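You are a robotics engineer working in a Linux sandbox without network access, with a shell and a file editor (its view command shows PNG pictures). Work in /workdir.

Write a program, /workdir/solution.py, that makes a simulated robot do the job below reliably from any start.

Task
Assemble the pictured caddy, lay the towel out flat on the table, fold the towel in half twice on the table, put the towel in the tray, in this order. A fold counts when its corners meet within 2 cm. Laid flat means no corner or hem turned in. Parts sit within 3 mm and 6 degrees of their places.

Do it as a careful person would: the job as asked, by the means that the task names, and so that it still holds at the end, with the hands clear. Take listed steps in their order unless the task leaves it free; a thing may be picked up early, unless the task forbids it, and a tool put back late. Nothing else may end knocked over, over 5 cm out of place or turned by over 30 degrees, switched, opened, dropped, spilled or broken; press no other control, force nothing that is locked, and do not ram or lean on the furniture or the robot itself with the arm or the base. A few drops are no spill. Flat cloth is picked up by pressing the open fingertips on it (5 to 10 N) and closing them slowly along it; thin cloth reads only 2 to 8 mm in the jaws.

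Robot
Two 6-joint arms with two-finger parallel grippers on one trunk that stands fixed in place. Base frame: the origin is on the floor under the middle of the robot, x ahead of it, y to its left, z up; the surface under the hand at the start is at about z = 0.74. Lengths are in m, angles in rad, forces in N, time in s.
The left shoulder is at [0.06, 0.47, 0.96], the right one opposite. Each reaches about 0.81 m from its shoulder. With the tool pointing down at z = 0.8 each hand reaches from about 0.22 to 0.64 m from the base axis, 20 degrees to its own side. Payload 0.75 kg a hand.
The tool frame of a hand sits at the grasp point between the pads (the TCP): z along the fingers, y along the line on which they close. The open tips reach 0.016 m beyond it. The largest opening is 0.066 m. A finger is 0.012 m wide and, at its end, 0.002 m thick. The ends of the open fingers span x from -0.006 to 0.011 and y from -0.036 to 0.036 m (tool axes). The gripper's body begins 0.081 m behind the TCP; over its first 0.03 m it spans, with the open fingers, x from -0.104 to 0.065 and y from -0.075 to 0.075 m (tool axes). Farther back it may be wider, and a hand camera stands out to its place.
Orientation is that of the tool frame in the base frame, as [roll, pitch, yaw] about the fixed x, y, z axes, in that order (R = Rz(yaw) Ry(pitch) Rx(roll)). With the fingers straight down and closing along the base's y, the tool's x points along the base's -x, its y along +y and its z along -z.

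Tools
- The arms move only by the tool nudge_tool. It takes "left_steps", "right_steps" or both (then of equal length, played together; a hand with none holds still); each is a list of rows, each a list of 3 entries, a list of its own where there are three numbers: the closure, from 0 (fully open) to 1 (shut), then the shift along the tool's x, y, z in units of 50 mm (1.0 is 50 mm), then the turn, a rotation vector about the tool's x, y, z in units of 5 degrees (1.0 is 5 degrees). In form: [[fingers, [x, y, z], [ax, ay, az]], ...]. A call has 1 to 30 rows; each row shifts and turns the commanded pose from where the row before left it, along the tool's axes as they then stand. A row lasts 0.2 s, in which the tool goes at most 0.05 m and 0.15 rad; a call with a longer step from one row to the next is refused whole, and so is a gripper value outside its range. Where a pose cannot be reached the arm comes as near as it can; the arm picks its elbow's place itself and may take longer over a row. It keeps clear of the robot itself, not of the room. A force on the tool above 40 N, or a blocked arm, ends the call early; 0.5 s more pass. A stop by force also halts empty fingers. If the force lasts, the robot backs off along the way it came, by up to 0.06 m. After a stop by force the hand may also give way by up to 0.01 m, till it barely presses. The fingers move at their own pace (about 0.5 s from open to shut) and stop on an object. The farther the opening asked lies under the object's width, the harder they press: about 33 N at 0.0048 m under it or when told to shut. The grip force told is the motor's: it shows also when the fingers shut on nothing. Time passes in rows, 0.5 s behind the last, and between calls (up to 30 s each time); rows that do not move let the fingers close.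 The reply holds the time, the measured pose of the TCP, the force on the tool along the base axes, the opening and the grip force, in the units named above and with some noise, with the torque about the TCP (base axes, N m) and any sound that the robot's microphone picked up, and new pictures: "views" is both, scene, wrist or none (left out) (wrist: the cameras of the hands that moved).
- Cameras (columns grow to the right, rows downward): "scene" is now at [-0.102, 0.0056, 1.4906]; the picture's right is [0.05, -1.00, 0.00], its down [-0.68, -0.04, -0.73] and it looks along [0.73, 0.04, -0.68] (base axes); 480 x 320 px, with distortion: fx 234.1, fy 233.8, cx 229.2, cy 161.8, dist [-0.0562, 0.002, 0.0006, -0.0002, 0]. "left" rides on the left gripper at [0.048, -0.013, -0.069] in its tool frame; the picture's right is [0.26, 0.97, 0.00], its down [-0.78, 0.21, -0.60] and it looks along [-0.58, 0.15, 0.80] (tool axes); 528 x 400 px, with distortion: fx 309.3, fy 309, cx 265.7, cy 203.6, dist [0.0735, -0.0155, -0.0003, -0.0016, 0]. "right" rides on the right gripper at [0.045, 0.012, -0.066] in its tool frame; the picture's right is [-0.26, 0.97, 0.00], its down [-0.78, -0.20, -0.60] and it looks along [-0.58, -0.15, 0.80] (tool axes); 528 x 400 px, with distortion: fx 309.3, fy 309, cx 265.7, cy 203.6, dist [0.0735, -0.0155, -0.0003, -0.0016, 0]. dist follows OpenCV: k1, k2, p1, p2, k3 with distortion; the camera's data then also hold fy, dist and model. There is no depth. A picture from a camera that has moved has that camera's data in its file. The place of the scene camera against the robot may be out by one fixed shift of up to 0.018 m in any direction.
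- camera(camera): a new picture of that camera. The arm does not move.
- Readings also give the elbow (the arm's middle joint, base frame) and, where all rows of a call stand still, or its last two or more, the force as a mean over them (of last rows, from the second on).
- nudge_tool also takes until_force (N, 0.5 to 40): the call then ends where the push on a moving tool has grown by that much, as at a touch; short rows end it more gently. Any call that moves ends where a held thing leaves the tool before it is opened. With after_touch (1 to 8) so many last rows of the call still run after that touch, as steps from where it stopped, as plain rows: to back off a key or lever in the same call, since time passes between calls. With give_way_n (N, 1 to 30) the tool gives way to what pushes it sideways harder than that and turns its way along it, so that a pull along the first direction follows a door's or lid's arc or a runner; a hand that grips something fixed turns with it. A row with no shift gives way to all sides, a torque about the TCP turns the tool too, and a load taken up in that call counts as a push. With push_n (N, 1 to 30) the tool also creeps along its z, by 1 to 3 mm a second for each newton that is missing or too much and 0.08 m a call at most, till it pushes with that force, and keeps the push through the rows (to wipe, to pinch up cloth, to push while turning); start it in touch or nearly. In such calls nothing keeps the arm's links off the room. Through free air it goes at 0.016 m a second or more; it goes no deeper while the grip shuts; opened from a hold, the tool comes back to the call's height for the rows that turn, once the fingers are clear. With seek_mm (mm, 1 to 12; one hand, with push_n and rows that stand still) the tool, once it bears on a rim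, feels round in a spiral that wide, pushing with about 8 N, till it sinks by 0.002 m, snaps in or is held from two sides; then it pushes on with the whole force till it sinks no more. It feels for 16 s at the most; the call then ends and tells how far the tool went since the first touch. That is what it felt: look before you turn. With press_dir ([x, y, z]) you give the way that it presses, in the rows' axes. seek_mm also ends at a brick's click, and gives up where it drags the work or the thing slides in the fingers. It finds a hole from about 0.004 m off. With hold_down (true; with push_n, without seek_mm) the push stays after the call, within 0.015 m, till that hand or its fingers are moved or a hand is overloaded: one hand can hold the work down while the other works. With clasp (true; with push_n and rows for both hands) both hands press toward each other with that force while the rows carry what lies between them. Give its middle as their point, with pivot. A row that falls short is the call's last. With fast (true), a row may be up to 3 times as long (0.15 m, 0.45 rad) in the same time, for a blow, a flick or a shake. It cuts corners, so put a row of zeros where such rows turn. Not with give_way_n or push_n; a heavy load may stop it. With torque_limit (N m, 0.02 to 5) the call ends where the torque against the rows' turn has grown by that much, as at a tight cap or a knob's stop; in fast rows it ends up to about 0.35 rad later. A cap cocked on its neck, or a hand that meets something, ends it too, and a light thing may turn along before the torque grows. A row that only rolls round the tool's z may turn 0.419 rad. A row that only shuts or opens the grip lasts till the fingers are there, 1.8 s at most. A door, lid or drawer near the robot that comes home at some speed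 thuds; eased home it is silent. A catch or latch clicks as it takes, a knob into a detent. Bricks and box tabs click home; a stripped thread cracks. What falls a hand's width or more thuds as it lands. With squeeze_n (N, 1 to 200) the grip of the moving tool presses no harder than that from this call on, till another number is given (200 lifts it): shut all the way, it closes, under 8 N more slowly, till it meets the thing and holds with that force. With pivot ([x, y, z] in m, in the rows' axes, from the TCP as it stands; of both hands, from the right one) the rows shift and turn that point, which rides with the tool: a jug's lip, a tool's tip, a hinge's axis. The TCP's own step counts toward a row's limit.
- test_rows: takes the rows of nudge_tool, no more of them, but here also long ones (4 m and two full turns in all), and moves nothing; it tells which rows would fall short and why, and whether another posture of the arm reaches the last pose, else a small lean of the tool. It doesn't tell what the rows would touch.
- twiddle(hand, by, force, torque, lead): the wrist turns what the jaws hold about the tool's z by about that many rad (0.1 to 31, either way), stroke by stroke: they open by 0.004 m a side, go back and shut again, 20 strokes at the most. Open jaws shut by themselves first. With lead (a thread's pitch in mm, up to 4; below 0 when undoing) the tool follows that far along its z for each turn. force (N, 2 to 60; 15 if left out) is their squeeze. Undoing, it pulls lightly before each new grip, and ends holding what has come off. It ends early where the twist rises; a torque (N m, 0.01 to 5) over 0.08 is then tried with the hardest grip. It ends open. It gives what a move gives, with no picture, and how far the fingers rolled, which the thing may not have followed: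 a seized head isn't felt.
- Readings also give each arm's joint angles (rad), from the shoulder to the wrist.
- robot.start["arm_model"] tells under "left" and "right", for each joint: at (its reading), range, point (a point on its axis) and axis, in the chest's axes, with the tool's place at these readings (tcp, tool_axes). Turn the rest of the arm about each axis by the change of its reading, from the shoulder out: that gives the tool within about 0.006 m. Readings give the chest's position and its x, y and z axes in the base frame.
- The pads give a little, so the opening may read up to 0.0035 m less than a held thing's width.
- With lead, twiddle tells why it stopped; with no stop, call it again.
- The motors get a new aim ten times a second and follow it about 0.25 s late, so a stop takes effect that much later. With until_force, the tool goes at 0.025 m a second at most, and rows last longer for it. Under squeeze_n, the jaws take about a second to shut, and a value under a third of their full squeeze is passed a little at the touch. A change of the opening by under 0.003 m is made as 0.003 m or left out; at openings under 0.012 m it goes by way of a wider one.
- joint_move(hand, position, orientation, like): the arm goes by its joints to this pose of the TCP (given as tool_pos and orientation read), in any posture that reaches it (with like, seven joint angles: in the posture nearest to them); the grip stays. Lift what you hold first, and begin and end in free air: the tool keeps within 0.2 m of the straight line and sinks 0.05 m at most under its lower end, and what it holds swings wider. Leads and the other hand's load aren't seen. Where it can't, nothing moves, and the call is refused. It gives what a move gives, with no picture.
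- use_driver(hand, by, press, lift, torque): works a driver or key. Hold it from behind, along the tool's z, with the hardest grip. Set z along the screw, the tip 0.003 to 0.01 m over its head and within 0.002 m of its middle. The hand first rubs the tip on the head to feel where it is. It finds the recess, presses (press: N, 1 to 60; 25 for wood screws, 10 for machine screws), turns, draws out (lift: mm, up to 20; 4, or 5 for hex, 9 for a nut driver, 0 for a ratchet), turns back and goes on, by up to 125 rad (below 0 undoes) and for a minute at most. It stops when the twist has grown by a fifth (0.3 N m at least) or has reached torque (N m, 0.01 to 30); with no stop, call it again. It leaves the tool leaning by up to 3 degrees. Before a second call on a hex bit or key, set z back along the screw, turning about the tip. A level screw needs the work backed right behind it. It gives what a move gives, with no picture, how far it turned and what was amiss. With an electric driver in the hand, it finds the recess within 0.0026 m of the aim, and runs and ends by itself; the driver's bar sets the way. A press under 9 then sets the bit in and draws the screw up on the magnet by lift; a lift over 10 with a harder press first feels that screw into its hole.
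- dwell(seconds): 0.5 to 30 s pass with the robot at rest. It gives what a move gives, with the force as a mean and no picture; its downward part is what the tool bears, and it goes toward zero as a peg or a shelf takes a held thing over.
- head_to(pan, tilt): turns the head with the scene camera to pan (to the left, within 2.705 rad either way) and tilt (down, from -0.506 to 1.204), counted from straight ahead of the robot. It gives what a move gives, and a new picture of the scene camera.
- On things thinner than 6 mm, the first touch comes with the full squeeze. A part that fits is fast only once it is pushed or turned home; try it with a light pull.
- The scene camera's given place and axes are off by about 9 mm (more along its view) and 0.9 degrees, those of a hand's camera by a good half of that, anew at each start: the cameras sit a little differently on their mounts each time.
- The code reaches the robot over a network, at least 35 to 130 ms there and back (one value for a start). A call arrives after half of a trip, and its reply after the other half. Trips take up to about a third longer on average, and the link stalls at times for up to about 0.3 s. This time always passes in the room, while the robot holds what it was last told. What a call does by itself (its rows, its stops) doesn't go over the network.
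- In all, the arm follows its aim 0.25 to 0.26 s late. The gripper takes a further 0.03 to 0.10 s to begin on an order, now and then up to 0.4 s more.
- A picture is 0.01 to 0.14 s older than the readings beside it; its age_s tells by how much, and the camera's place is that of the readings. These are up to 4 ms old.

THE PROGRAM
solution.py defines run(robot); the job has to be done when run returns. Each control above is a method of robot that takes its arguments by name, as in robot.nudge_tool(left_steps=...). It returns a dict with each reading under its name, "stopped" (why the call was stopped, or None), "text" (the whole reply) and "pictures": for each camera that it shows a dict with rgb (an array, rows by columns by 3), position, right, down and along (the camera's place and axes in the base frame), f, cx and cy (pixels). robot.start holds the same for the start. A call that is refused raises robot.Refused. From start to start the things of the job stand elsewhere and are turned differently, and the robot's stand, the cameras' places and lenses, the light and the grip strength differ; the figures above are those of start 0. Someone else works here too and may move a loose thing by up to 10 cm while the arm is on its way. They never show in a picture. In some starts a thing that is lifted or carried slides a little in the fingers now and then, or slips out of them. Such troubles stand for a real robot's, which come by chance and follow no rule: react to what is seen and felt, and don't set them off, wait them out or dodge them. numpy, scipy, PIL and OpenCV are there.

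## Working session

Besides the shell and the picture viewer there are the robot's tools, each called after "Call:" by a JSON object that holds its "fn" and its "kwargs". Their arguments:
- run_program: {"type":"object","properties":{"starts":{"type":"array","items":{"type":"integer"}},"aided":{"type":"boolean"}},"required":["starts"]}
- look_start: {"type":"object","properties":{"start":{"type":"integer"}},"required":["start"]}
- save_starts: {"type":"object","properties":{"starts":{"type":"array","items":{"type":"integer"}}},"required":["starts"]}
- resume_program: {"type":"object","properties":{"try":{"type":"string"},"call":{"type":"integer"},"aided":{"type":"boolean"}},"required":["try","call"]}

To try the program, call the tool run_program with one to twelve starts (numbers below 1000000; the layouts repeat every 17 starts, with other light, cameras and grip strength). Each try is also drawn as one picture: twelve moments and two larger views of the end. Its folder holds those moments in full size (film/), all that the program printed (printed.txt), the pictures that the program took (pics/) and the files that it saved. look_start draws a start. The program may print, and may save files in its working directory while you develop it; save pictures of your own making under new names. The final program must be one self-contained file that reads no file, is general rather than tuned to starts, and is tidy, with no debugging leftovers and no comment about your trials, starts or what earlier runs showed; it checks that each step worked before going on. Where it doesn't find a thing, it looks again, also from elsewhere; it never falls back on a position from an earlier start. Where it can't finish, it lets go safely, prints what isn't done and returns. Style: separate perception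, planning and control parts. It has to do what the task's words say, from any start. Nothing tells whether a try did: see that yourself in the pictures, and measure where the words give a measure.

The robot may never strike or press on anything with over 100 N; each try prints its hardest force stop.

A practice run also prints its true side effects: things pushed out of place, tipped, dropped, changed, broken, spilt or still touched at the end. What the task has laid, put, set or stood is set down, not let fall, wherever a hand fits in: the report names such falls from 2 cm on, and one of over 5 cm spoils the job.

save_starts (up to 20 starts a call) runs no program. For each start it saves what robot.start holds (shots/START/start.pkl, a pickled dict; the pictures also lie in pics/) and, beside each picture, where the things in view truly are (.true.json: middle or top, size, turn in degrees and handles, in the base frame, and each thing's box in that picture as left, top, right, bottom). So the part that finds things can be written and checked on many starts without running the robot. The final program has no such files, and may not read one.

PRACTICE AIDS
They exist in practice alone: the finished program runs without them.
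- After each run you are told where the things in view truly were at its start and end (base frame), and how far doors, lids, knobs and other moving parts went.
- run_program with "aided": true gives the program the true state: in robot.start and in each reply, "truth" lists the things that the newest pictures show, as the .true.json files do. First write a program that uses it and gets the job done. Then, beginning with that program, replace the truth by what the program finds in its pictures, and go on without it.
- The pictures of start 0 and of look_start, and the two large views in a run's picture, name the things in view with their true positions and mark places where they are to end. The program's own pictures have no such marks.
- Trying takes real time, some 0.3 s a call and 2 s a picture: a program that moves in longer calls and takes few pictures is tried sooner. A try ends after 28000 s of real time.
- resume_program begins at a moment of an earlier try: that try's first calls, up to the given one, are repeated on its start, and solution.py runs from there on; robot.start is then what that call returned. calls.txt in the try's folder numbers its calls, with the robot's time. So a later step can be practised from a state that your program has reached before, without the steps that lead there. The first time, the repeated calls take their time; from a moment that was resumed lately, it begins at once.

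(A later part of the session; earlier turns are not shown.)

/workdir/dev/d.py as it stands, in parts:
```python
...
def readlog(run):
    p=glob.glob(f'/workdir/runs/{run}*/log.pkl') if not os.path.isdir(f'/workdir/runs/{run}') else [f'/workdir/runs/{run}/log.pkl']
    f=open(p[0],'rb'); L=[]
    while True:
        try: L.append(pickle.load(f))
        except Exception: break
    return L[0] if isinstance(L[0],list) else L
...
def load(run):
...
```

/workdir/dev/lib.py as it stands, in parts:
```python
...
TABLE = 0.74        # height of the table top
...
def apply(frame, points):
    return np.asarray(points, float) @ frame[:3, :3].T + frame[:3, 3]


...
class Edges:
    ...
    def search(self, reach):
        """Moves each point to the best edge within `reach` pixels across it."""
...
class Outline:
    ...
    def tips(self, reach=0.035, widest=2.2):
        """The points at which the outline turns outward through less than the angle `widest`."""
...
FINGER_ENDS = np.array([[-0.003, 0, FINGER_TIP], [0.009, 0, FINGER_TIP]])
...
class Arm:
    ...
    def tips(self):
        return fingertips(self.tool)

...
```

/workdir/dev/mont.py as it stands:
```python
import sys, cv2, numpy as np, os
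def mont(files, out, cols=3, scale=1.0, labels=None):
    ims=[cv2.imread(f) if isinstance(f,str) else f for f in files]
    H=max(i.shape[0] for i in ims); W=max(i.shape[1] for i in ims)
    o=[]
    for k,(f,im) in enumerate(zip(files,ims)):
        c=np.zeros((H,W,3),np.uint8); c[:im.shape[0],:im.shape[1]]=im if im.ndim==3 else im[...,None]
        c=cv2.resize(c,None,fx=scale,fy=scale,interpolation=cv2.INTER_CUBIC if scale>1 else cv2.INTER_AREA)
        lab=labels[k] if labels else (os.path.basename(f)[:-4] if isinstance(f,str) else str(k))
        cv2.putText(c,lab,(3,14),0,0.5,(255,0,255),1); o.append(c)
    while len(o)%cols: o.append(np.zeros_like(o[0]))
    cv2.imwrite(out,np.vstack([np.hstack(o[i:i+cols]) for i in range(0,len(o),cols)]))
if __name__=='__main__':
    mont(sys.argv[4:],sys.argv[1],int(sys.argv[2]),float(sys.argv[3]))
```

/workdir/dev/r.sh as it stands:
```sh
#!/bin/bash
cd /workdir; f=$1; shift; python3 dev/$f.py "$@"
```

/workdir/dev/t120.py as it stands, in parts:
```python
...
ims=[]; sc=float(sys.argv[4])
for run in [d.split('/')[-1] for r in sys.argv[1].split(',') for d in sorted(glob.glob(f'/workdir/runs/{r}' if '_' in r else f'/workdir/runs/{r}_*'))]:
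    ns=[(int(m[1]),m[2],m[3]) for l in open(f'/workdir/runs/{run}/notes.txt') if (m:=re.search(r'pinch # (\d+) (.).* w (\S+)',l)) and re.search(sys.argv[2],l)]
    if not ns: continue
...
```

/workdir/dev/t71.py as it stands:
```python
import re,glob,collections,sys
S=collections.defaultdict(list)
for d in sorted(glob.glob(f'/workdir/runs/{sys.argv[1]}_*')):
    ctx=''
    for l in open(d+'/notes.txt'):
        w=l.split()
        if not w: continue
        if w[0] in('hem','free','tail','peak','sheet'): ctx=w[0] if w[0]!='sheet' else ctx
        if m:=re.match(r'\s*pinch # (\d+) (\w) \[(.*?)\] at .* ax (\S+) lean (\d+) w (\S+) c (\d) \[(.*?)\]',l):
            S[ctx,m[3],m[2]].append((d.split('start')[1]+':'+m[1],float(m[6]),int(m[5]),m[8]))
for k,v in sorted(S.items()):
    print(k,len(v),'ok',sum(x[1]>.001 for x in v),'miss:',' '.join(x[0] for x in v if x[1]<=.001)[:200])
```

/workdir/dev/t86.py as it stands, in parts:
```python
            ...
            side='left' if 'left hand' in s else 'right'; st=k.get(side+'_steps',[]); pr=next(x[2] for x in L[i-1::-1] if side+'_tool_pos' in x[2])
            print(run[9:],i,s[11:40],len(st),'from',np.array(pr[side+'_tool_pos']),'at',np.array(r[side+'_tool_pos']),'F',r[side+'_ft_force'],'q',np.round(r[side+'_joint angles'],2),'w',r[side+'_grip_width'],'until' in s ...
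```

View /workdir/view/a.png

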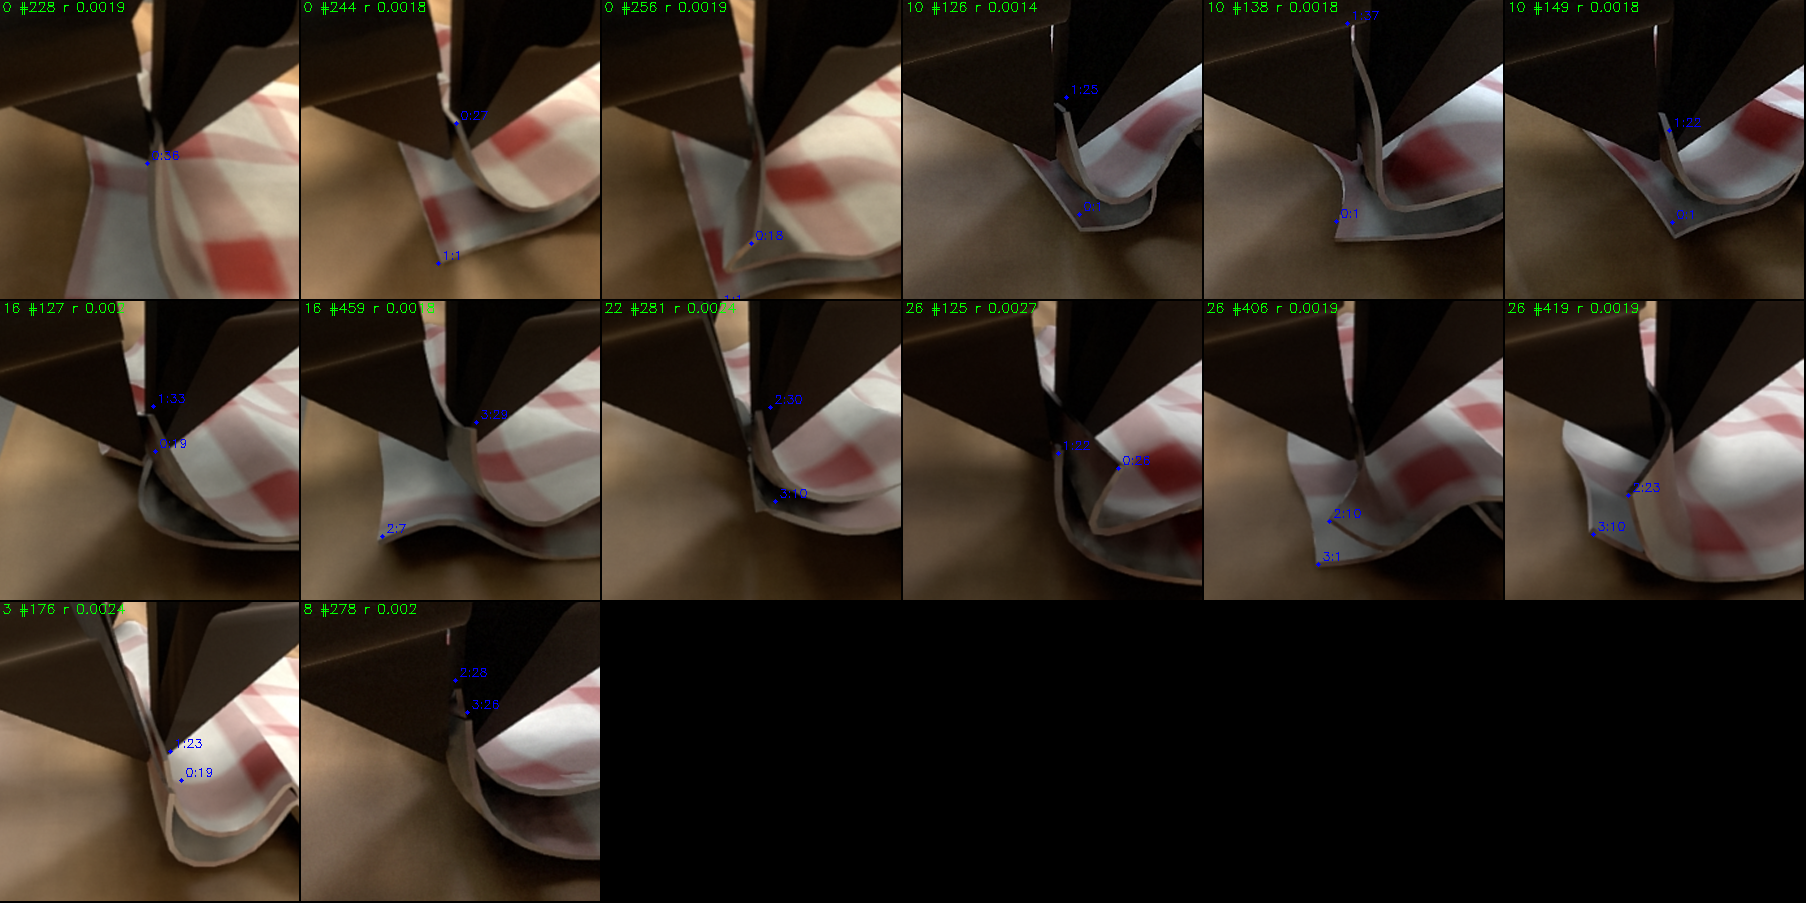

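```bash
cd /workdir; cat src/30_planning.py src/40_control.py
```

```text
# ======================================================================================
# Planning: postures from which to look and to grasp
# ======================================================================================

def feasible(plan, *arguments):
    """Whether a planning function finds what it is asked for."""
    with contextlib.suppress(Failure):
        return plan(*arguments) is not None
    return False


def resting_posture(side):
    """Folded back over the arm's own stand, out of the scene camera's view of the work."""
    return np.array([0.45 if side == "left" else -0.6, -0.75, 1.85, 0.0, 1.75, 0.0])


def gaze(eye_in_tool, eye, target, roll):
    """A tool pose whose camera stands at `eye` and shows the target in the part of its picture
    that the fingers leave free. With roll 0 the fingers close across the base's x axis."""
    sight = unit(eye_in_tool[:3, :3] @ [0.0, -0.33, 1.0])
    start = pointing_down(roll)
    wanted = unit(np.asarray(target) - eye)
    axis = np.cross(start @ sight, wanted)
    rotation = turn(unit(axis) * np.arctan2(length(axis), start @ sight @ wanted)) @ start
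    return pose(rotation, eye - rotation @ eye_in_tool[:3, 3])


def clear_of_stand(joints):
    """Whether the fingers and the gripper keep their distance from the plate and the post under the shoulder."""
    x, y, z = apply(forward(joints), [[0, 0, -0.01], [-0.02, 0, -0.125]]).T
    plate = np.hypot(np.maximum(x - 0.067, 0), np.maximum(z + 0.177, 0))
    post = np.hypot(np.maximum(np.hypot(x, y) - 0.04, 0), np.maximum(z + 0.08, 0))
    return (np.minimum(plate, post) > [0.122, 0.157]).all()


def comfortable(joints):
    """Whether a posture exists and keeps the wrist away from its singular and end positions."""
    return joints is not None and joints[4] > 0.3 and abs(joints[3]) < 1.5 and abs(joints[5]) < 2.7 and clear_of_stand(joints)


def survey_postures(model, eye_in_tool, targets, low, high, count):
    """Postures, as different as can be, that look at the targets from within a box."""
    random = np.random.default_rng(0)
    found = []
    for attempt in range(1500):
        which = attempt % len(targets)
        eye = random.uniform(low, high)
        sight = targets[which] - eye
        tool = gaze(eye_in_tool, eye, targets[which], random.uniform(-2.4, 2.4))
        joints = model.solve(tool)
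        steep = -sight[2] > 0.6 * length(sight)
        if comfortable(joints) and abs(joints[5]) < 1.7 and steep and tool[2, 2] < -0.5:
            found.append((which, joints))
    chosen = []
    for turn_number in range(count):
        options = [q for which, q in found if which == turn_number % len(targets)] or [q for _, q in found]
        if not options:
            raise Failure("no posture from which to look")
        weights = np.array([1.5, 1.5, 1.5, 1.0, 1.0, 0.6])
        chosen.append(max(options, key=lambda q: min((length((q - c) * weights) for c in chosen), default=0)))
    return chosen


def viewing(model, eye_in_tool, target, start):
    """The posture nearest to `start` from which the hand's camera looks down on a place as steeply as it can."""
    homeward = unit(point(model.shoulder[:2, 3] - target[:2], 0))
    for back in np.arange(0, 0.3, 0.02):
        postures = [model.solve(gaze(eye_in_tool, target + back * homeward + 0.19 * UP, target, roll)) for roll in np.linspace(-2, 2, 9)]
        if postures := [joints for joints in postures if comfortable(joints) and stretch(joints) < 0.595]:
            return min(postures, key=lambda joints: length(joints - start))
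    raise Failure("no posture from which to look")


def shortest_tour(start, postures):
    """The postures in an order that always goes on to the nearest."""
    postures, tour = list(postures), [start]
    while postures:
        tour.append(postures.pop(int(np.argmin([length(q - tour[-1]) for q in postures]))))
    return tour[1:]


FINGER_ENDS = np.array([[-0.003, 0, FINGER_TIP], [0.009, 0, FINGER_TIP]])
HOUSING = np.array(list(itertools.product(np.linspace(-0.104, 0.065, 5), np.linspace(-0.075, 0.075, 5), (-0.081, -0.111))))


def fingertips(tool):
    """The place between the fingertips, at the height of their lowest end."""
    ends = apply(tool, FINGER_ENDS)
    return point(ends.mean(0), ends[:, 2].min())


def clears(model, tool):
    """Whether the gripper's body stays above what stands on the table."""
    corners = apply(tool, HOUSING)
    return (corners[:, 2] > model.floor(corners)).all()


def usable(model, tool):
    return comfortable(model.solve(tool)) and clears(model, tool)


def stretch(joints):
    return length(links(joints)[1][1])


def upright_yaw(tool):
    """The yaw that the tool has once its fingers are swung straight down."""
    axis = np.cross(tool[:3, 2], -UP)
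    return bearing(-turn(unit(axis) * np.arctan2(length(axis), -tool[2, 2])) @ tool[:3, 0])


SCOOP = 3.4  # how many times as steep a sweeping hand gets as it shuts


def pinch_pose(model, options, z=TABLE, tilt=0.0, sweep=0.0, like=None, least_lean=-0.75):
    """The easiest pose with the fingertips on the level z, for one of the options (cost, place,
    heading from the outer to the inner finger). `tilt` lowers the outer finger, `sweep` is
    the way that the hand goes as it shuts; the yaw stays within a quarter turn of `like`."""
    found = []
    for cost, place, axis in options:
        for yaw, lean in itertools.product((axis + np.pi / 2, axis - np.pi / 2), np.arange(least_lean, 0.96, 0.05)):
            if like is not None and abs(wrap(yaw - like)) > np.pi / 2:
                continue
            level, tipping = pointing_down(yaw, lean, yaw), -tilt * heading(axis + np.pi / 2)
            tool = standing(point(place, z), turn(tipping) @ level)
            ends = [standing(point(place, z) + sweep * heading(axis), turn(steeper * tipping) @ level)
                    for steeper in np.linspace(1, SCOOP, 4 if sweep else 1)]
            if all(usable(model, each) for each in (tool, shifted(tool, 0.04 * UP), ends[0])):
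                joints, cramped = model.solve(tool), sum(not usable(model, end) for end in ends[1:])
                found.append((cost + abs(lean) + 0.15 * abs(joints[5]) + 12 * max(0, stretch(joints) - 0.57) + 0.2 * cramped, tool))
    if not found:
        raise Failure("a place on the towel is out of reach")
    return min(found, key=lambda entry: entry[0])[1]


def standing(place, rotation):
    """The tool pose that has the fingertips at a place."""
    return pose(rotation, place - fingertips(pose(rotation)))


def backed_off(model, tool, distance):
    """A posture from which the hand's camera sees the place of the fingertips of a pose."""
    for back in (distance, 0.75 * distance, 0.5 * distance):
        joints = model.solve(tool @ pose(position=(back / 3, 0, -back)))
        if comfortable(joints):
            return joints
    return model.solve(shifted(tool, 0.04 * UP))


def swerves(axis, widest):
    """Headings round a wanted one, each with a cost that grows with its distance from it."""
    return [(2 * abs(swerve), axis + swerve) for swerve in widest * np.linspace(-1, 1, 9)]


def reaching(model, place, rotation, near=None, relaxed=0.585):
    """A posture with the fingertips at a place, for which the tool leans outward from the given
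    rotation no more than it takes to keep the wrist within `relaxed` of the shoulder. Near the
    table the hand also turns its slim side down."""
    outward, posture = bearing(place - model.shoulder[:3, 3]), None
    spare = np.clip(wrap(outward - upright_yaw(pose(rotation))), -0.6, 0.6)
    for lean in np.arange(0, 1.9, 0.02):
        tools = (standing(place, turn(lean * heading(outward - np.pi / 2)) @ rot_z(share * spare) @ rotation)
                 for share in np.linspace(0, 1, 7))
        tool = next((tool for tool in tools if clears(model, tool)), None)
        joints = None if tool is None else model.solve(tool, near)
        if joints is not None and joints[4] > 0.2:
            posture = joints
            if stretch(joints) < relaxed:
                break
    return posture


def at_ease(model, place, rotation, most=0.593):
    """Whether the fingertips get to a place with some of the arm's stretch to spare."""
    joints = reaching(model, place, rotation)
    return joints is not None and stretch(joints) < most
# ======================================================================================
# Control: moving the soft arms exactly, gripping, taking pictures
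# ======================================================================================

ROW_TIME = 0.2
FRICTION = np.array([3.3, 17.0, 9.0, 3.5, 4.3, 4.5]) * 1e-3    # how far each joint trails its command
COMPLIANCE = np.array([2.1, 2.4, 1.1, 3.5, 3.5, 3.5]) * 1e-3   # rad that a joint gives per N m


def sag(joints, force):
    """How far the joints give under the arm's weight and a force on the tool."""
    axes, pivots = joint_axes(joints)
    (_, _, tool), (elbow, wrist, tcp) = links(joints)
    loads = [(elbow / 2, -11.0 * UP, 2), ((elbow + wrist) / 2, -12.4 * UP, 3),
             (wrist + 0.08 * tool[:, 2], -11.0 * UP, 6), (tcp, force, 6)]
    torques = np.zeros(6)
    for place, load, carried_by in loads:
        torques[:carried_by] += (np.cross(place - pivots, load) * axes).sum(1)[:carried_by]
    return COMPLIANCE * torques


class Motion:
    """A planned run of one arm: for each row the joint angles, opening and force of pressing."""

    def __init__(self, arm):
        self.arm = arm
        self.steps = [(arm.joints, arm.opening, arm.press)]

    @property
    def tool(self):
        return self.arm.model.tool(self.steps[-1][0])

    def add(self, path, opening=None, press=None):
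        _, old_opening, old_press = self.steps[-1]
        opening = old_opening if opening is None else opening
        press = old_press if press is None else press
        for share, joints in zip(np.linspace(0, 1, len(path) + 1)[1:], path):
            self.steps.append((joints, old_opening + share * (opening - old_opening),
                               old_press + share * (press - old_press)))
        return self

    def rows_to(self, target, speed):
        distance, angle = separation(self.tool, target)
        return max(1, int(np.ceil(max(distance / speed, angle / 0.6) / ROW_TIME)))

    def line(self, target, speed=0.15, rows=None, **changes):
        """Goes on to a pose along a straight line."""
        start, path = self.tool, [self.steps[-1][0]]
        rows = rows or self.rows_to(target, speed)
        for share in np.linspace(0, 1, rows + 1)[1:]:
            joints = self.arm.model.solve(blend(start, target, share), path[-1])
            if joints is None:
                raise Failure(f"the {self.arm.side} arm cannot reach {target[:3, 3].round(2)}")
            path.append(joints)
        return self.add(path[1:], **changes)

    def shift(self, shift, speed=0.15, **options):
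        return self.line(shifted(self.tool, shift), speed, **options)

    def swing(self, joints, speed=0.2, **changes):
        """Goes on to a posture by turning all joints evenly."""
        start = self.steps[-1][0]
        tools = [forward(q) for q in np.linspace(start, joints, 9)]
        distance, angle = np.sum([separation(a, b) for a, b in zip(tools, tools[1:])], 0)
        rows = int(np.ceil(max(distance / speed, angle / 0.6, np.abs(joints - start).max() / 0.9, 0.01) / ROW_TIME))
        return self.add(np.linspace(start, joints, rows + 1)[1:], **changes)

    def reach(self, place, rotation, near=None, **options):
        joints = reaching(self.arm.model, place, rotation, near, **options)
        if joints is None:
            raise Failure(f"the {self.arm.side} arm cannot reach {place.round(2)}")
        return joints

    def turn_to(self, place, rotation):
        """The angle through which the tool turns on its way to a place."""
        return separation(self.tool, self.arm.model.tool(self.reach(place, rotation)))[1]

    def carry(self, place, rows, rotation):
        """Takes the fingertips straight to a place and the tool as near to a rotation as it gets there."""
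        start, end, path = self.tool, self.arm.model.tool(self.reach(place, rotation)), [self.steps[-1][0]]
        for share in np.linspace(0, 1, rows + 1)[1:]:
            between = fingertips(start) + share * (place - fingertips(start))
            path.append(self.reach(between, blend(start, end, share)[:3, :3], path[-1], relaxed=FULL_STRETCH))
        return self.add(path[1:])

    def goto(self, tool, speed=0.25, **changes):
        """Swings to the posture for a pose."""
        joints = self.arm.model.solve(tool)
        if joints is None:
            raise Failure(f"the {self.arm.side} arm cannot reach {tool[:3, 3].round(2)}")
        return self.swing(joints, speed, **changes)

    def wait(self, rows, **changes):
        return self.add([self.steps[-1][0]] * rows, **changes)

    def commands(self):
        """Poses to command, which lead the planned ones by the joints' friction and sag."""
        commands = []
        for (before, _, _), (joints, opening, press) in zip(self.steps, self.steps[1:]):
            loaded = sag(joints, press * UP)
            effort = joints - before + np.clip(sag(joints, 0 * UP) - loaded, -5e-4, 5e-4)
            lead = FRICTION * np.clip(effort / 5e-4, -1, 1)
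            commands.append((self.arm.model.shoulder @ forward(joints + lead - loaded), opening))
        return commands


class Arm:
    """One arm with its gripper and camera."""

    def __init__(self, rig, side):
        self.rig, self.side = rig, side
        self.model = ArmModel(side)
        self.camera = Camera(rig.reading["pictures"][side], self.model, self.joints, self.width)
        self.opening, self.press = OPENING, 0.0
        self.command = None

    def read(self, name):
        return np.array(self.rig.reading[f"{self.side}_{name}"], float)

    @property
    def joints(self):
        stated = pose(Rotation.from_euler("xyz", self.read("orientation")).as_matrix(), self.read("tool_pos"))
        angles = self.read("joint angles")[[0, 1, 3, 4, 5, 6]]
        if self.side == "left":
            angles *= [-1, 1, 1, -1, 1, -1]
        exact = backward(inverse(self.model.shoulder) @ stated, angles, 0.605)
        return angles if exact is None or np.abs(exact - angles).max() > 0.05 else exact

    @property
    def tool(self):
        return self.model.tool(self.joints)

    @property
    def width(self):
        return float(self.read("grip_width"))

    @property
    def tips(self):
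        return fingertips(self.tool)

    @property
    def holds(self):
        return bool(self.opening == 0 and self.width > 0.001)

    def plan(self):
        return Motion(self)

    def take_over(self):
        """Makes the commanded pose known by commanding the pose at which the arm stands."""
        joints = self.joints
        self.command = self.model.shoulder @ forward(joints - sag(joints, 0 * UP))
        angles = Rotation.from_matrix(self.command[:3, :3]).as_euler("xyz")
        self.rig.call("joint_move", hand=self.side, position=self.command[:3, 3].tolist(),
                      orientation=angles.tolist(), like=self.read("joint angles").tolist())

    def row(self, command, opening):
        step = inverse(self.command) @ command
        rotation = turn_vector(step[:3, :3])
        self.command = self.command @ pose(turn(rotation), step[:3, 3])
        return [float(np.clip(1 - opening / OPENING, 0, 1)), (step[:3, 3] / 0.05).tolist(),
                (rotation / np.radians(5)).tolist()]

    def settle(self, target, tolerance=0.0007):
        """Corrects what is left of the way to a pose."""
        for _ in range(3):
            distance, angle = separation(self.tool, target)
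            if distance < tolerance and angle < 15 * tolerance:
                return
            self.rig.play(self.plan().line(target, 0.05))

    def land(self, target, tolerance=0.0006, axes=(1, 1, 0)):
        """Comes straight down to a pose again and again, each time allowing for the last miss along
        some axes, till it is met."""
        aim = target
        for _ in range(4):
            error = (self.tool - target)[:3, 3] * axes
            if length(error) < tolerance:
                return
            aim = shifted(aim, -np.clip(error, -0.004, 0.004))
            self.rig.play(self.plan().shift(0.005 * UP, rows=2).line(shifted(aim, 0.005 * UP), rows=2).line(aim, rows=3))

    def view(self, picture):
        return View(self.camera, picture, self.joints, self.width)

    def look(self):
        return self.view(self.rig.call("camera", camera=self.side)["pictures"][self.side])


class Rig:
    """The robot: both arms and the scene camera."""

    def __init__(self, robot):
        self.robot = robot
        self.reading = dict(robot.start)
        self.camera = Camera(self.reading["pictures"]["scene"])
        self.left, self.right = Arm(self, "left"), Arm(self, "right")

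    def call(self, tool, **arguments):
        try:
            reply = getattr(self.robot, tool)(**arguments)
        except self.robot.Refused as refusal:
            raise Failure(f"{tool} was refused: {refusal}") from refusal
        self.reading.update(reply)
        return reply

    def look(self):
        return View(self.camera, self.call("camera", camera="scene")["pictures"]["scene"])

    def aim_head(self):
        self.camera = Camera(self.call("head_to", pan=0.0, tilt=0.85)["pictures"]["scene"])

    def grip(self, arms, opening, rows, **options):
        """Opens or shuts the fingers evenly over some rows, while the arms keep still."""
        steps = {}
        for arm in arms:
            openings = np.linspace(max(arm.opening, arm.width), opening, rows + 1)[1:].clip(0, OPENING)
            steps[f"{arm.side}_steps"] = [[1 - float(each) / OPENING, [0, 0, 0], [0, 0, 0]] for each in openings]
            arm.opening = opening
        if self.call("nudge_tool", **steps, **options)["stopped"]:
            self.call("nudge_tool", **{side: own[-1:] for side, own in steps.items()}, **options)
            for arm in arms:
                arm.command, arm.press = None, 0.0

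    def play(self, *motions, look=False, **options):
        """Runs the motions of one or both arms together; with `look`, returns their views."""
        count = max(len(motion.steps) for motion in motions)
        tracks = []
        for motion in motions:
            if motion.arm.command is None:
                motion.arm.take_over()
            commands = motion.wait(count + 1 - len(motion.steps)).commands()
            tracks.append(commands[:-1] + commands[-2:-1] * 2 + commands[-1:])
        rows = {motion.arm: [] for motion in motions}
        for aims in zip(*tracks):
            starts = [arm.command for arm in rows]
            gaps = np.array([separation(start, aim) for start, (aim, _) in zip(starts, aims)])
            parts = max(1, int(np.ceil((gaps / [0.049, 0.147]).max() / (3 if options.get("fast") else 1))))
            for part in range(1, parts + 1):
                for arm, start, (aim, opening) in zip(rows, starts, aims):
                    rows[arm].append(arm.row(blend(start, aim, part / parts), opening))
        for motion in motions:
            _, motion.arm.opening, motion.arm.press = motion.steps[-1]
        total = len(rows[motions[0].arm])
        for first in range(0, total, 30):
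            steps = {f"{arm.side}_steps": own[first:first + 30] for arm, own in rows.items()}
            if look and first + 30 >= total:
                options["views"] = "wrist"
            reply = self.call("nudge_tool", **steps, **options)
            if reply["stopped"] or "out of reach" in reply["text"]:
                for arm in rows:
                    arm.command, arm.press = None, 0.0
                raise Stopped(f"a move ended early: {reply['stopped'] or 'it fell short'}")
        return [arm.view(reply["pictures"][arm.side]) for arm in rows] if look else None
```

```bash
cd /workdir; cat > dev/t121.py <<'E'
# poses before and after the sweep of two-layer pinches
from d import *
import re,glob
for run in [d.split('/')[-1] for r in sys.argv[1].split(',') for d in sorted(glob.glob(f'/workdir/runs/{r}' if '_' in r else f'/workdir/runs/{r}_*'))]:
    ns=[(int(m[1]),m[2],m[3],m[4]) for l in open(f'/workdir/runs/{run}/notes.txt') if (m:=re.search(r'pinch # (\d+) (.).* w (\S+) (.*)',l)) and re.search(sys.argv[2],l)]
    if not ns: continue
    rig,V,T=load(run); L=readlog(run)
    for n,side,w,rest in ns:
        arm=rig.left if side=='l' else rig.right; s=arm.side
        js=[j for j in range(n-12,n) if L[j][0]=='nudge_tool' and s+'_steps' in L[j][1]]
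        k=max(j for j in js if L[j][2][s+'_grip_width']>.025); out=[]
        for j in [k]+[j for j in js if j>k][:1]:
            rig.reading.update(L[j][2]); T=arm.tool; wd=arm.width; sg=np.sign(T[2,1])
            z=[apply(T,FINGER_ENDS+[0,q*wd/2,0])[:,2].min()-TABLE for q in (-sg,sg)]
            x=[apply(T,FINGER_ENDS+[0,q*wd/2,0]).mean(0)[0] for q in (-sg,sg)]
            out.append(f'w {wd*1e3:4.1f} tilt {abs(T[2,1]):.3f} z {z[0]*1e3:4.1f} {z[1]*1e3:4.1f} x {x[0]*1e3:.0f} {x[1]*1e3:.0f} F {np.round(L[j][2].get(s+"_mean force",[0,0,0])).astype(int).tolist()}'+(' STOP' if L[j][2]['stopped'] else ''))
        print(run.split('start')[1],n,side,w,' | '.join(out).replace(', ',','))
E
sh dev/r.sh t121 062 '\[32,'
```

```text
0 227 l 0.0027 w 31.7 tilt 0.085 z -2.6  0.1 x 283 314 F [2,-2,12] | w  5.8 tilt 0.148 z  1.9  2.7 x 311 316 F [0,0,0]
0 228 r 0.0019 w 31.7 tilt 0.090 z  0.7  3.6 x 285 316 F [3,7,10] | w  2.1 tilt 0.319 z  3.0  3.7 x 310 312 F [0,0,0]
0 244 r 0.0018 w 31.8 tilt 0.090 z  1.0  3.9 x 273 304 F [6,11,9] | w  1.8 tilt 0.146 z  2.4  2.6 x 300 302 F [0,0,0]
0 256 r 0.0019 w 31.7 tilt 0.095 z  0.8  3.8 x 274 305 F [6,10,11] | w  1.9 tilt 0.325 z  2.7  3.3 x 304 306 F [0,0,0]
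0 291 l 0.0018 w 31.0 tilt 0.085 z -2.5  0.1 x 273 304 F [4,-5,12] | w  7.7 tilt 0.181 z -1.1  0.3 x 297 305 F [0,0,0]
0 292 r 0.0019 w 32.0 tilt 0.089 z  0.8  3.6 x 270 302 F [6,13,12] | w  2.9 tilt 0.324 z  1.4  2.3 x 297 300 F [0,0,0]
1 445 r 0.0 w 29.6 tilt 0.067 z  1.8  3.8 x 328 357 F [1,0,13] | w  8.2 tilt 0.053 z  2.5  2.9 x 331 339 F [-6,-12,15] STOP
10 125 l 0.0024 w 31.5 tilt 0.093 z  0.3  3.2 x 313 344 F [-1,0,14] | w  4.9 tilt 0.156 z  3.7  4.4 x 341 346 F [0,0,0]
10 126 r 0.0014 w 31.5 tilt 0.094 z -1.7  1.3 x 320 351 F [3,4,11] | w  1.8 tilt 0.198 z -0.5 -0.2 x 349 351 F [0,0,0]
10 138 r 0.0018 w 31.5 tilt 0.097 z -1.7  1.3 x 315 346 F [-1,-2,10] | w  1.8 tilt 0.198 z  0.0  0.4 x 344 345 F [0,0,0]
10 149 r 0.0018 w 31.1 tilt 0.102 z -1.8  1.4 x 308 337 F [3,6,11] | w  1.8 tilt 0.333 z -0.1  0.5 x 335 336 F [0,0,0]
10 178 l 0.0021 w 31.5 tilt 0.093 z  0.5  3.4 x 304 336 F [3,-2,12] | w  2.4 tilt 0.125 z  1.3  1.6 x 331 334 F [0,0,0]
10 179 r 0.0018 w 31.5 tilt 0.089 z -1.6  1.2 x 319 351 F [-1,-2,13] | w  1.8 tilt 0.194 z  0.0  0.4 x 348 350 F [0,0,0]
10 191 r 0.0018 w 32.2 tilt 0.093 z -1.6  1.4 x 303 335 F [4,4,11] | w  4.6 tilt 0.128 z  0.5  1.1 x 332 336 F [0,0,0]
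10 202 r 0.0018 w 31.8 tilt 0.096 z -1.7  1.4 x 302 334 F [0,-2,12] | w  2.8 tilt 0.111 z  2.4  2.7 x 332 335 F [0,0,0]
16 126 l 0.0022 w 31.5 tilt 0.099 z  1.1  4.2 x 306 337 F [2,-3,11] | w  8.7 tilt 0.162 z  2.0  3.4 x 332 340 F [0,0,0]
16 127 r 0.002 w 31.9 tilt 0.092 z -1.1  1.8 x 311 343 F [-1,-1,11] | w  2.1 tilt 0.150 z  0.7  1.0 x 338 340 F [0,0,0]
16 458 l 0.0022 w 30.9 tilt 0.098 z  1.1  4.1 x 315 346 F [4,-4,11] | w  8.5 tilt 0.160 z  2.5  3.9 x 340 348 F [0,0,0]
16 459 r 0.0018 w 31.2 tilt 0.085 z -0.9  1.8 x 311 342 F [4,6,10] | w  2.0 tilt 0.147 z  0.4  0.7 x 336 338 F [0,0,0]
22 280 l 0.0041 w 31.9 tilt 0.098 z  2.0  5.1 x 308 340 F [3,-5,14] | w  7.8 tilt 0.157 z  3.4  4.6 x 332 340 F [0,0,0]
22 281 r 0.0024 w 32.1 tilt 0.093 z -0.5  2.5 x 313 345 F [4,7,10] | w  2.4 tilt 0.219 z  3.4  3.9 x 341 343 F [0,0,0]
26 124 l 0.0027 w 32.1 tilt 0.100 z  1.5  4.8 x 297 329 F [2,-3,11] | w  2.7 tilt 0.182 z  4.7  5.2 x 328 331 F [0,0,0]
26 125 r 0.0027 w 31.6 tilt 0.096 z  1.5  4.5 x 294 325 F [6,10,11] | w  3.0 tilt 0.261 z  2.6  3.4 x 320 323 F [0,0,0]
26 405 l 0.0027 w 31.9 tilt 0.103 z  1.5  4.8 x 280 311 F [4,-5,15] | w  2.7 tilt 0.160 z  1.6  2.1 x 309 311 F [0,0,0]
26 406 r 0.0019 w 31.6 tilt 0.092 z  1.4  4.3 x 292 324 F [5,9,10] | w  3.0 tilt 0.196 z  3.3  3.9 x 318 321 F [0,0,0]
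26 419 r 0.0019 w 31.3 tilt 0.101 z  1.5  4.7 x 292 323 F [2,1,11] | w  5.7 tilt 0.268 z  1.9  3.5 x 318 324 F [0,0,0]
26 431 r 0.0019 w 31.6 tilt 0.094 z  1.4  4.4 x 287 318 F [4,6,11] | w  2.2 tilt 0.261 z  2.8  3.4 x 316 318 F [0,0,0]
3 175 l 0.0028 w 31.1 tilt 0.085 z -0.0  2.6 x 296 327 F [2,-3,10] | w  7.3 tilt 0.184 z  1.9  3.3 x 322 330 F [0,0,0]
3 176 r 0.0024 w 31.8 tilt 0.092 z -1.6  1.4 x 292 324 F [2,5,10] | w  6.3 tilt 0.328 z  0.5  2.6 x 317 323 F [0,0,0]
8 277 l 0.0037 w 32.0 tilt 0.095 z -0.3  2.8 x 279 310 F [2,0,12] | w  8.2 tilt 0.172 z  0.2  1.6 x 306 314 F [0,0,0]
8 278 r 0.002 w 31.3 tilt 0.089 z -0.3  2.5 x 290 321 F [5,8,11] | w  3.4 tilt 0.186 z  0.6  1.2 x 310 314 F [0,0,0]
8 328 l 0.0 w 29.9 tilt 0.077 z  1.9  4.2 x 372 401 F [0,1,14] | w  5.8 tilt 0.083 z  3.2  3.7 x 385 391 F [-1,3,14]
```

```bash
cd /workdir; sh dev/r.sh t121 062_start0,062_start10,062_start16,062_start26,062_start3,062_start22,062_start8 'r \[(30|32|38|40),-6\] at \[(2|3)' | awk '{print $1,$2,$4,$6,$8,$10,$11,$13}' | awk '{k=$1; o[k]=o[k] sprintf(" [%s op%.0f t%s z%s]",$2,$4,substr($5,2),$6)} END{for(k in o) print k,o[k]}'; grep -h -E 'r \[40,-6' runs/062_*/notes.txt | cut -c1-90;  grep -h -E 'l \[40,-6' runs/062_*/notes.txt | cut -c1-90
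```

```text
(no output)
```

```bash
cd /workdir; python3 dev/t121.py 062_start0,062_start10,062_start16,062_start26,062_start3,062_start22,062_start8 ' r \[(30|32|38|40), -6\] at \[(2|3)' | awk '{k=$1; o[k]=o[k] sprintf(" [%s op%.0f t%s z%s]",$2,$6,substr($8,2),$10)} END{for(k in o) print k,o[k]}'; grep -h -E '[rl] \[40, -6' runs/062_*/notes.txt | cut -c1-90
```

```text
0  [31 op38 t.062 z1.6] [38 op38 t.062 z1.2] [122 op30 t.071 z0.8] [128 op38 t.050 z0.6] [141 op29 t.076 z0.6] [165 op38 t.053 z0.7] [191 op29 t.073 z0.7] [228 op32 t.090 z0.7] [244 op32 t.090 z1.0] [256 op32 t.095 z0.8] [292 op32 t.089 z0.8] [424 op30 t.041 z1.1] [432 op38 t.051 z0.7]
3  [31 op38 t.061 z-2.1] [62 op38 t.050 z-2.4] [85 op37 t.050 z-1.7] [110 op38 t.058 z-2.3] [139 op29 t.071 z-2.0] [176 op32 t.092 z-1.6] [245 op39 t.083 z-0.2] [324 op38 t.056 z-1.7] [363 op30 t.083 z-1.7] [402 op37 t.065 z-1.9] [424 op37 t.053 z-1.9] [446 op38 t.052 z-2.0] [473 op37 t.050 z-2.7]
8  [33 op38 t.058 z-1.1] [118 op30 t.059 z-0.5] [133 op29 t.045 z1.0] [155 op38 t.044 z-1.0] [181 op38 t.049 z-1.1] [200 op37 t.054 z-0.9] [219 op38 t.056 z-0.8] [244 op30 t.073 z-0.8] [278 op31 t.089 z-0.3] [345 op31 t.072 z-0.6] [376 op38 t.053 z-0.8] [394 op38 t.055 z-0.9] [419 op38 t.037 z-0.6]
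10  [74 op29 t.075 z-1.8] [82 op37 t.056 z-2.1] [126 op32 t.094 z-1.7] [138 op32 t.097 z-1.7] [149 op31 t.102 z-1.8] [179 op32 t.089 z-1.6] [191 op32 t.093 z-1.6] [202 op32 t.096 z-1.7] [255 op29 t.067 z-2.1] [292 op30 t.081 z-2.0] [304 op30 t.068 z-1.9]
16  [81 op30 t.067 z-1.3] [127 op32 t.092 z-1.1] [193 op40 t.110 z-1.3] [268 op30 t.075 z-1.3] [276 op38 t.056 z-1.1] [326 op38 t.043 z-1.3] [344 op38 t.044 z-1.2] [367 op39 t.039 z-1.2] [377 op38 t.048 z-1.1] [401 op29 t.068 z-1.3] [459 op31 t.085 z-0.9]
22  [28 op38 t.060 z-1.0] [75 op38 t.050 z-1.0] [110 op30 t.071 z-1.0] [122 op30 t.067 z-1.0] [128 op39 t.051 z-0.9] [212 op38 t.050 z-0.8] [236 op30 t.076 z-1.0] [281 op32 t.093 z-0.5] [360 op40 t.109 z-1.1]
26  [31 op38 t.053 z1.5] [64 op39 t.044 z1.0] [91 op30 t.069 z1.5] [125 op32 t.096 z1.5] [193 op39 t.095 z2.7] [209 op39 t.081 z4.0] [281 op37 t.059 z1.7] [320 op38 t.053 z1.3] [328 op38 t.059 z1.4] [359 op29 t.072 z1.2] [406 op32 t.092 z1.4] [419 op31 t.101 z1.5] [431 op32 t.094 z1.4]
  pinch # 192 l [40, -6] at [554, 172] ax 102 lean 13 w 0.0027 c 0 [-230, 71, -8] []
  pinch # 193 r [40, -6] at [366, 131] ax 120 lean 35 w 0.0027 c 0 [-46, 119, -2] []
  pinch # 359 l [40, -6] at [561, 183] ax 110 lean 16 w 0.003 c 3 [-221, 57, 3] []
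  pinch # 360 r [40, -6] at [379, 116] ax 119 lean 32 w 0.0038 c 1 [-68, 114, -7] []
  pinch # 192 l [40, -6] at [523, 181] ax 102 lean 6 w 0.0105 c 1 [-221, 83, 0] []
  pinch # 193 r [40, -6] at [338, 144] ax 119 lean 35 w 0.0035 c 2 [-61, 115, -10] []
  pinch # 209 r [40, -6] at [339, 133] ax 113 lean 35 w 0.0041 c 1 [-50, 105, -7] []
  pinch # 244 l [40, -6] at [529, 190] ax 103 lean 6 w 0.0028 c 0 [-227, 92, -4] []
  pinch # 245 r [40, -6] at [345, 146] ax 129 lean 32 w 0.0021 c 1 [-47, 140, -4] []
  pinch # 259 l [40, -6] at [520, 194] ax 103 lean 6 w 0.0028 c 0 [-221, 86, -4] []
```

```bash
cd /workdir; cat > dev/t122.py <<'E'
from d import *
for run in ['062_start3','062_start16','062_start22','062_start26','062_start10']:
    rig,V,T=load(run); L=readlog(run); out=[]
    for j,(n,k,r) in enumerate(L):
        if n=='nudge_tool' and 'right_steps' in k and 'right_mean force' in r and r['right_grip_width']<.0006 and r['right_mean force'][2]>6:
            rig.reading.update(r)
            if rig.right.tips[2]<TABLE+.008: out.append(f"{j}:{(rig.right.tips[2]-TABLE)*1e3:.1f}/{r['right_mean force'][2]:.0f}N")
    print(run,' '.join(out))
E
python3 dev/t122.py; python3 dev/t71.py 062 | tail -15
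```

```text
062_start3 157:-0.4/8N 195:1.5/6N 207:1.4/8N 218:1.0/8N 466:-0.7/14N
062_start16 109:0.5/7N 146:2.3/7N 155:2.9/6N 156:2.8/8N 167:2.1/7N 265:0.8/11N 360:-0.2/20N 418:0.3/7N 419:0.3/8N 430:0.4/8N 441:0.2/10N
062_start22 119:0.3/14N 253:0.7/8N 264:0.8/8N 300:3.0/6N 301:3.0/8N 310:2.8/7N 333:2.2/7N
062_start26 109:2.9/7N 143:4.5/6N 144:4.2/8N 154:4.9/7N 166:4.8/7N 377:2.8/8N 388:3.0/8N
062_start10 100:-0.7/11N 110:-0.6/9N
('hem', '38, -6', 'l') 74 ok 74 miss: 
('hem', '38, -6', 'r') 82 ok 70 miss: 1:377 1:403 1:411 16:367 2:292 26:320 3:473 4:282 6:160 6:273 6:441 6:451
('hem', '40, -6', 'l') 5 ok 5 miss: 
('hem', '40, -6', 'r') 5 ok 5 miss: 
('hem', '40, 18', 'l') 4 ok 3 miss: 26:237
('hem', '40, 18', 'r') 2 ok 2 miss: 
('peak', '30, -6', 'l') 13 ok 9 miss: 15:255 15:458 2:247 22:179
('peak', '30, -6', 'r') 12 ok 8 miss: 15:136 2:180 22:122 6:245
('peak', '38, -6', 'l') 10 ok 10 miss: 
('peak', '38, -6', 'r') 7 ok 7 miss: 
('peak', '40, 18', 'l') 1 ok 1 miss: 
('tail', '30, -6', 'l') 15 ok 14 miss: 8:328
('tail', '30, -6', 'r') 27 ok 19 miss: 0:122 0:424 1:445 16:268 2:159 2:225 4:351 6:221
('tail', '38, -6', 'l') 1 ok 1 miss: 
('tail', '38, -6', 'r') 24 ok 22 miss: 0:31 4:360
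```

```bash
cd /workdir; cat > dev/t123.py <<'E'
import re,glob,collections,sys
S=collections.defaultdict(lambda:[0,0])
for f in sorted(glob.glob('runs/062_*/notes.txt')+glob.glob('runs/054_*/notes.txt')):
    for l in open(f):
        m=re.search(r'pinch # (\d+) (.) \[(\d+), -6\] at \[(-?\d+), (-?\d+)\] ax (\S+) lean (\d+) w (\S+)',l)
        if m and m[3] in('30','38'):
            k=(m[2],m[3],min(int(m[7])//10,3)); S[k][0]+=1; S[k][1]+=float(m[8])<=.001
for k in sorted(S): print(k,S[k])
E
python3 dev/t123.py; grep -h -B1 -A3 -E ' r \[32, -6' runs/05[0-9]_*/notes.txt runs/06[01]_*/notes.txt runs/04[89]_*/notes.txt| grep -E 'r \[32|left_out' | sed 's/, /,/g' | cut -c1-110
```

```text
('l', '30', 0) [62, 9]
('l', '30', 1) [6, 0]
('l', '30', 3) [4, 1]
('l', '38', 0) [210, 6]
('l', '38', 1) [4, 0]
('l', '38', 2) [3, 0]
('l', '38', 3) [8, 2]
('r', '30', 0) [29, 8]
('r', '30', 1) [9, 3]
('r', '30', 2) [6, 0]
('r', '30', 3) [10, 2]
('r', '38', 0) [98, 8]
('r', '38', 1) [32, 7]
('r', '38', 2) [14, 0]
('r', '38', 3) [23, 2]
  pinch # 222 r [32,-6] at [315,103] ax -171 lean 32 w 0.0024 c 1 [-11,-18,3] [[-5,-27,8]]
  pinch # 279 r [32,-6] at [343,36] ax -167 lean 32 w 0.0021 c 2 [1,2,0] [[-6,-2,1]]
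  pinch # 341 r [32,-6] at [334,44] ax -176 lean 32 w 0.002 c 1 [-1,-13,13] [[-1,-13,17]]
  pinch # 322 r [32,-6] at [304,86] ax -175 lean 32 w 0.0027 c 2 [2,-11,-1] [[0,-16,19]]
  pinch # 166 r [32,-6] at [308,73] ax -170 lean 32 w 0.0024 c 0 [6,-20,-4] [[1,-21,10]]
  pinch # 449 r [32,-6] at [324,71] ax -154 lean 32 w 0.0021 c 2 [7,-16,4] [[2,-10,15]]
  pinch # 204 r [32,-6] at [317,60] ax -174 lean 29 w 0.0017 c 1 [-2,-4,12] [[-13,-1,-9]]
  pinch # 155 r [32,-6] at [336,56] ax 179 lean 32 w 0.0021 c 1 [0,-3,4] [[-1,-19,18]]
  left_out # 156 False
  left_out # 157 False
  pinch # 259 r [32,-6] at [303,101] ax -179 lean 32 w 0.0027 c 2 [-5,-21,12] [[-6,-28,8]]
  left_out # 260 False
  left_out # 261 False
  pinch # 117 r [32,-6] at [310,113] ax 180 lean 31 w 0.0021 c 0 [-9,-11,-8] [[-1,-6,16]]
  left_out # 118 False
  left_out # 119 True
  pinch # 132 r [32,-6] at [310,128] ax 178 lean 32 w 0.0021 c 0 [-1,-12,12] [[-6,-13,33]]
  left_out # 133 False
  pinch # 157 r [32,-6] at [311,83] ax -177 lean 32 w 0.0014 c 1 [0,-12,8] [[-11,35,30]]
  left_out # 158 False
  pinch # 172 r [32,-6] at [312,80] ax -177 lean 32 w 0.0017 c 1 [-2,-14,16] [[27,35,32]]
  pinch # 186 r [32,-6] at [310,77] ax -178 lean 32 w 0.0014 c 1 [-1,-6,12] [[-15,36,28]]
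  pinch # 207 r [32,-6] at [309,80] ax 178 lean 32 w 0.0017 c 1 [-3,-8,19] [[22,30,35]]
  left_out # 208 False
  pinch # 222 r [32,-6] at [307,75] ax 158 lean 32 w 0.0017 c 1 [-8,-10,13] [[-19,46,21]]
  pinch # 236 r [32,-6] at [308,82] ax 177 lean 32 w 0.0017 c 1 [-3,-14,20] [[-25,37,19]]
  pinch # 45 r [32,-6] at [308,138] ax 176 lean 32 w 0.0028 c 0 [-7,-26,-2] [[-4,-37,10]]
  left_out # 46 False
  left_out # 47 False
```

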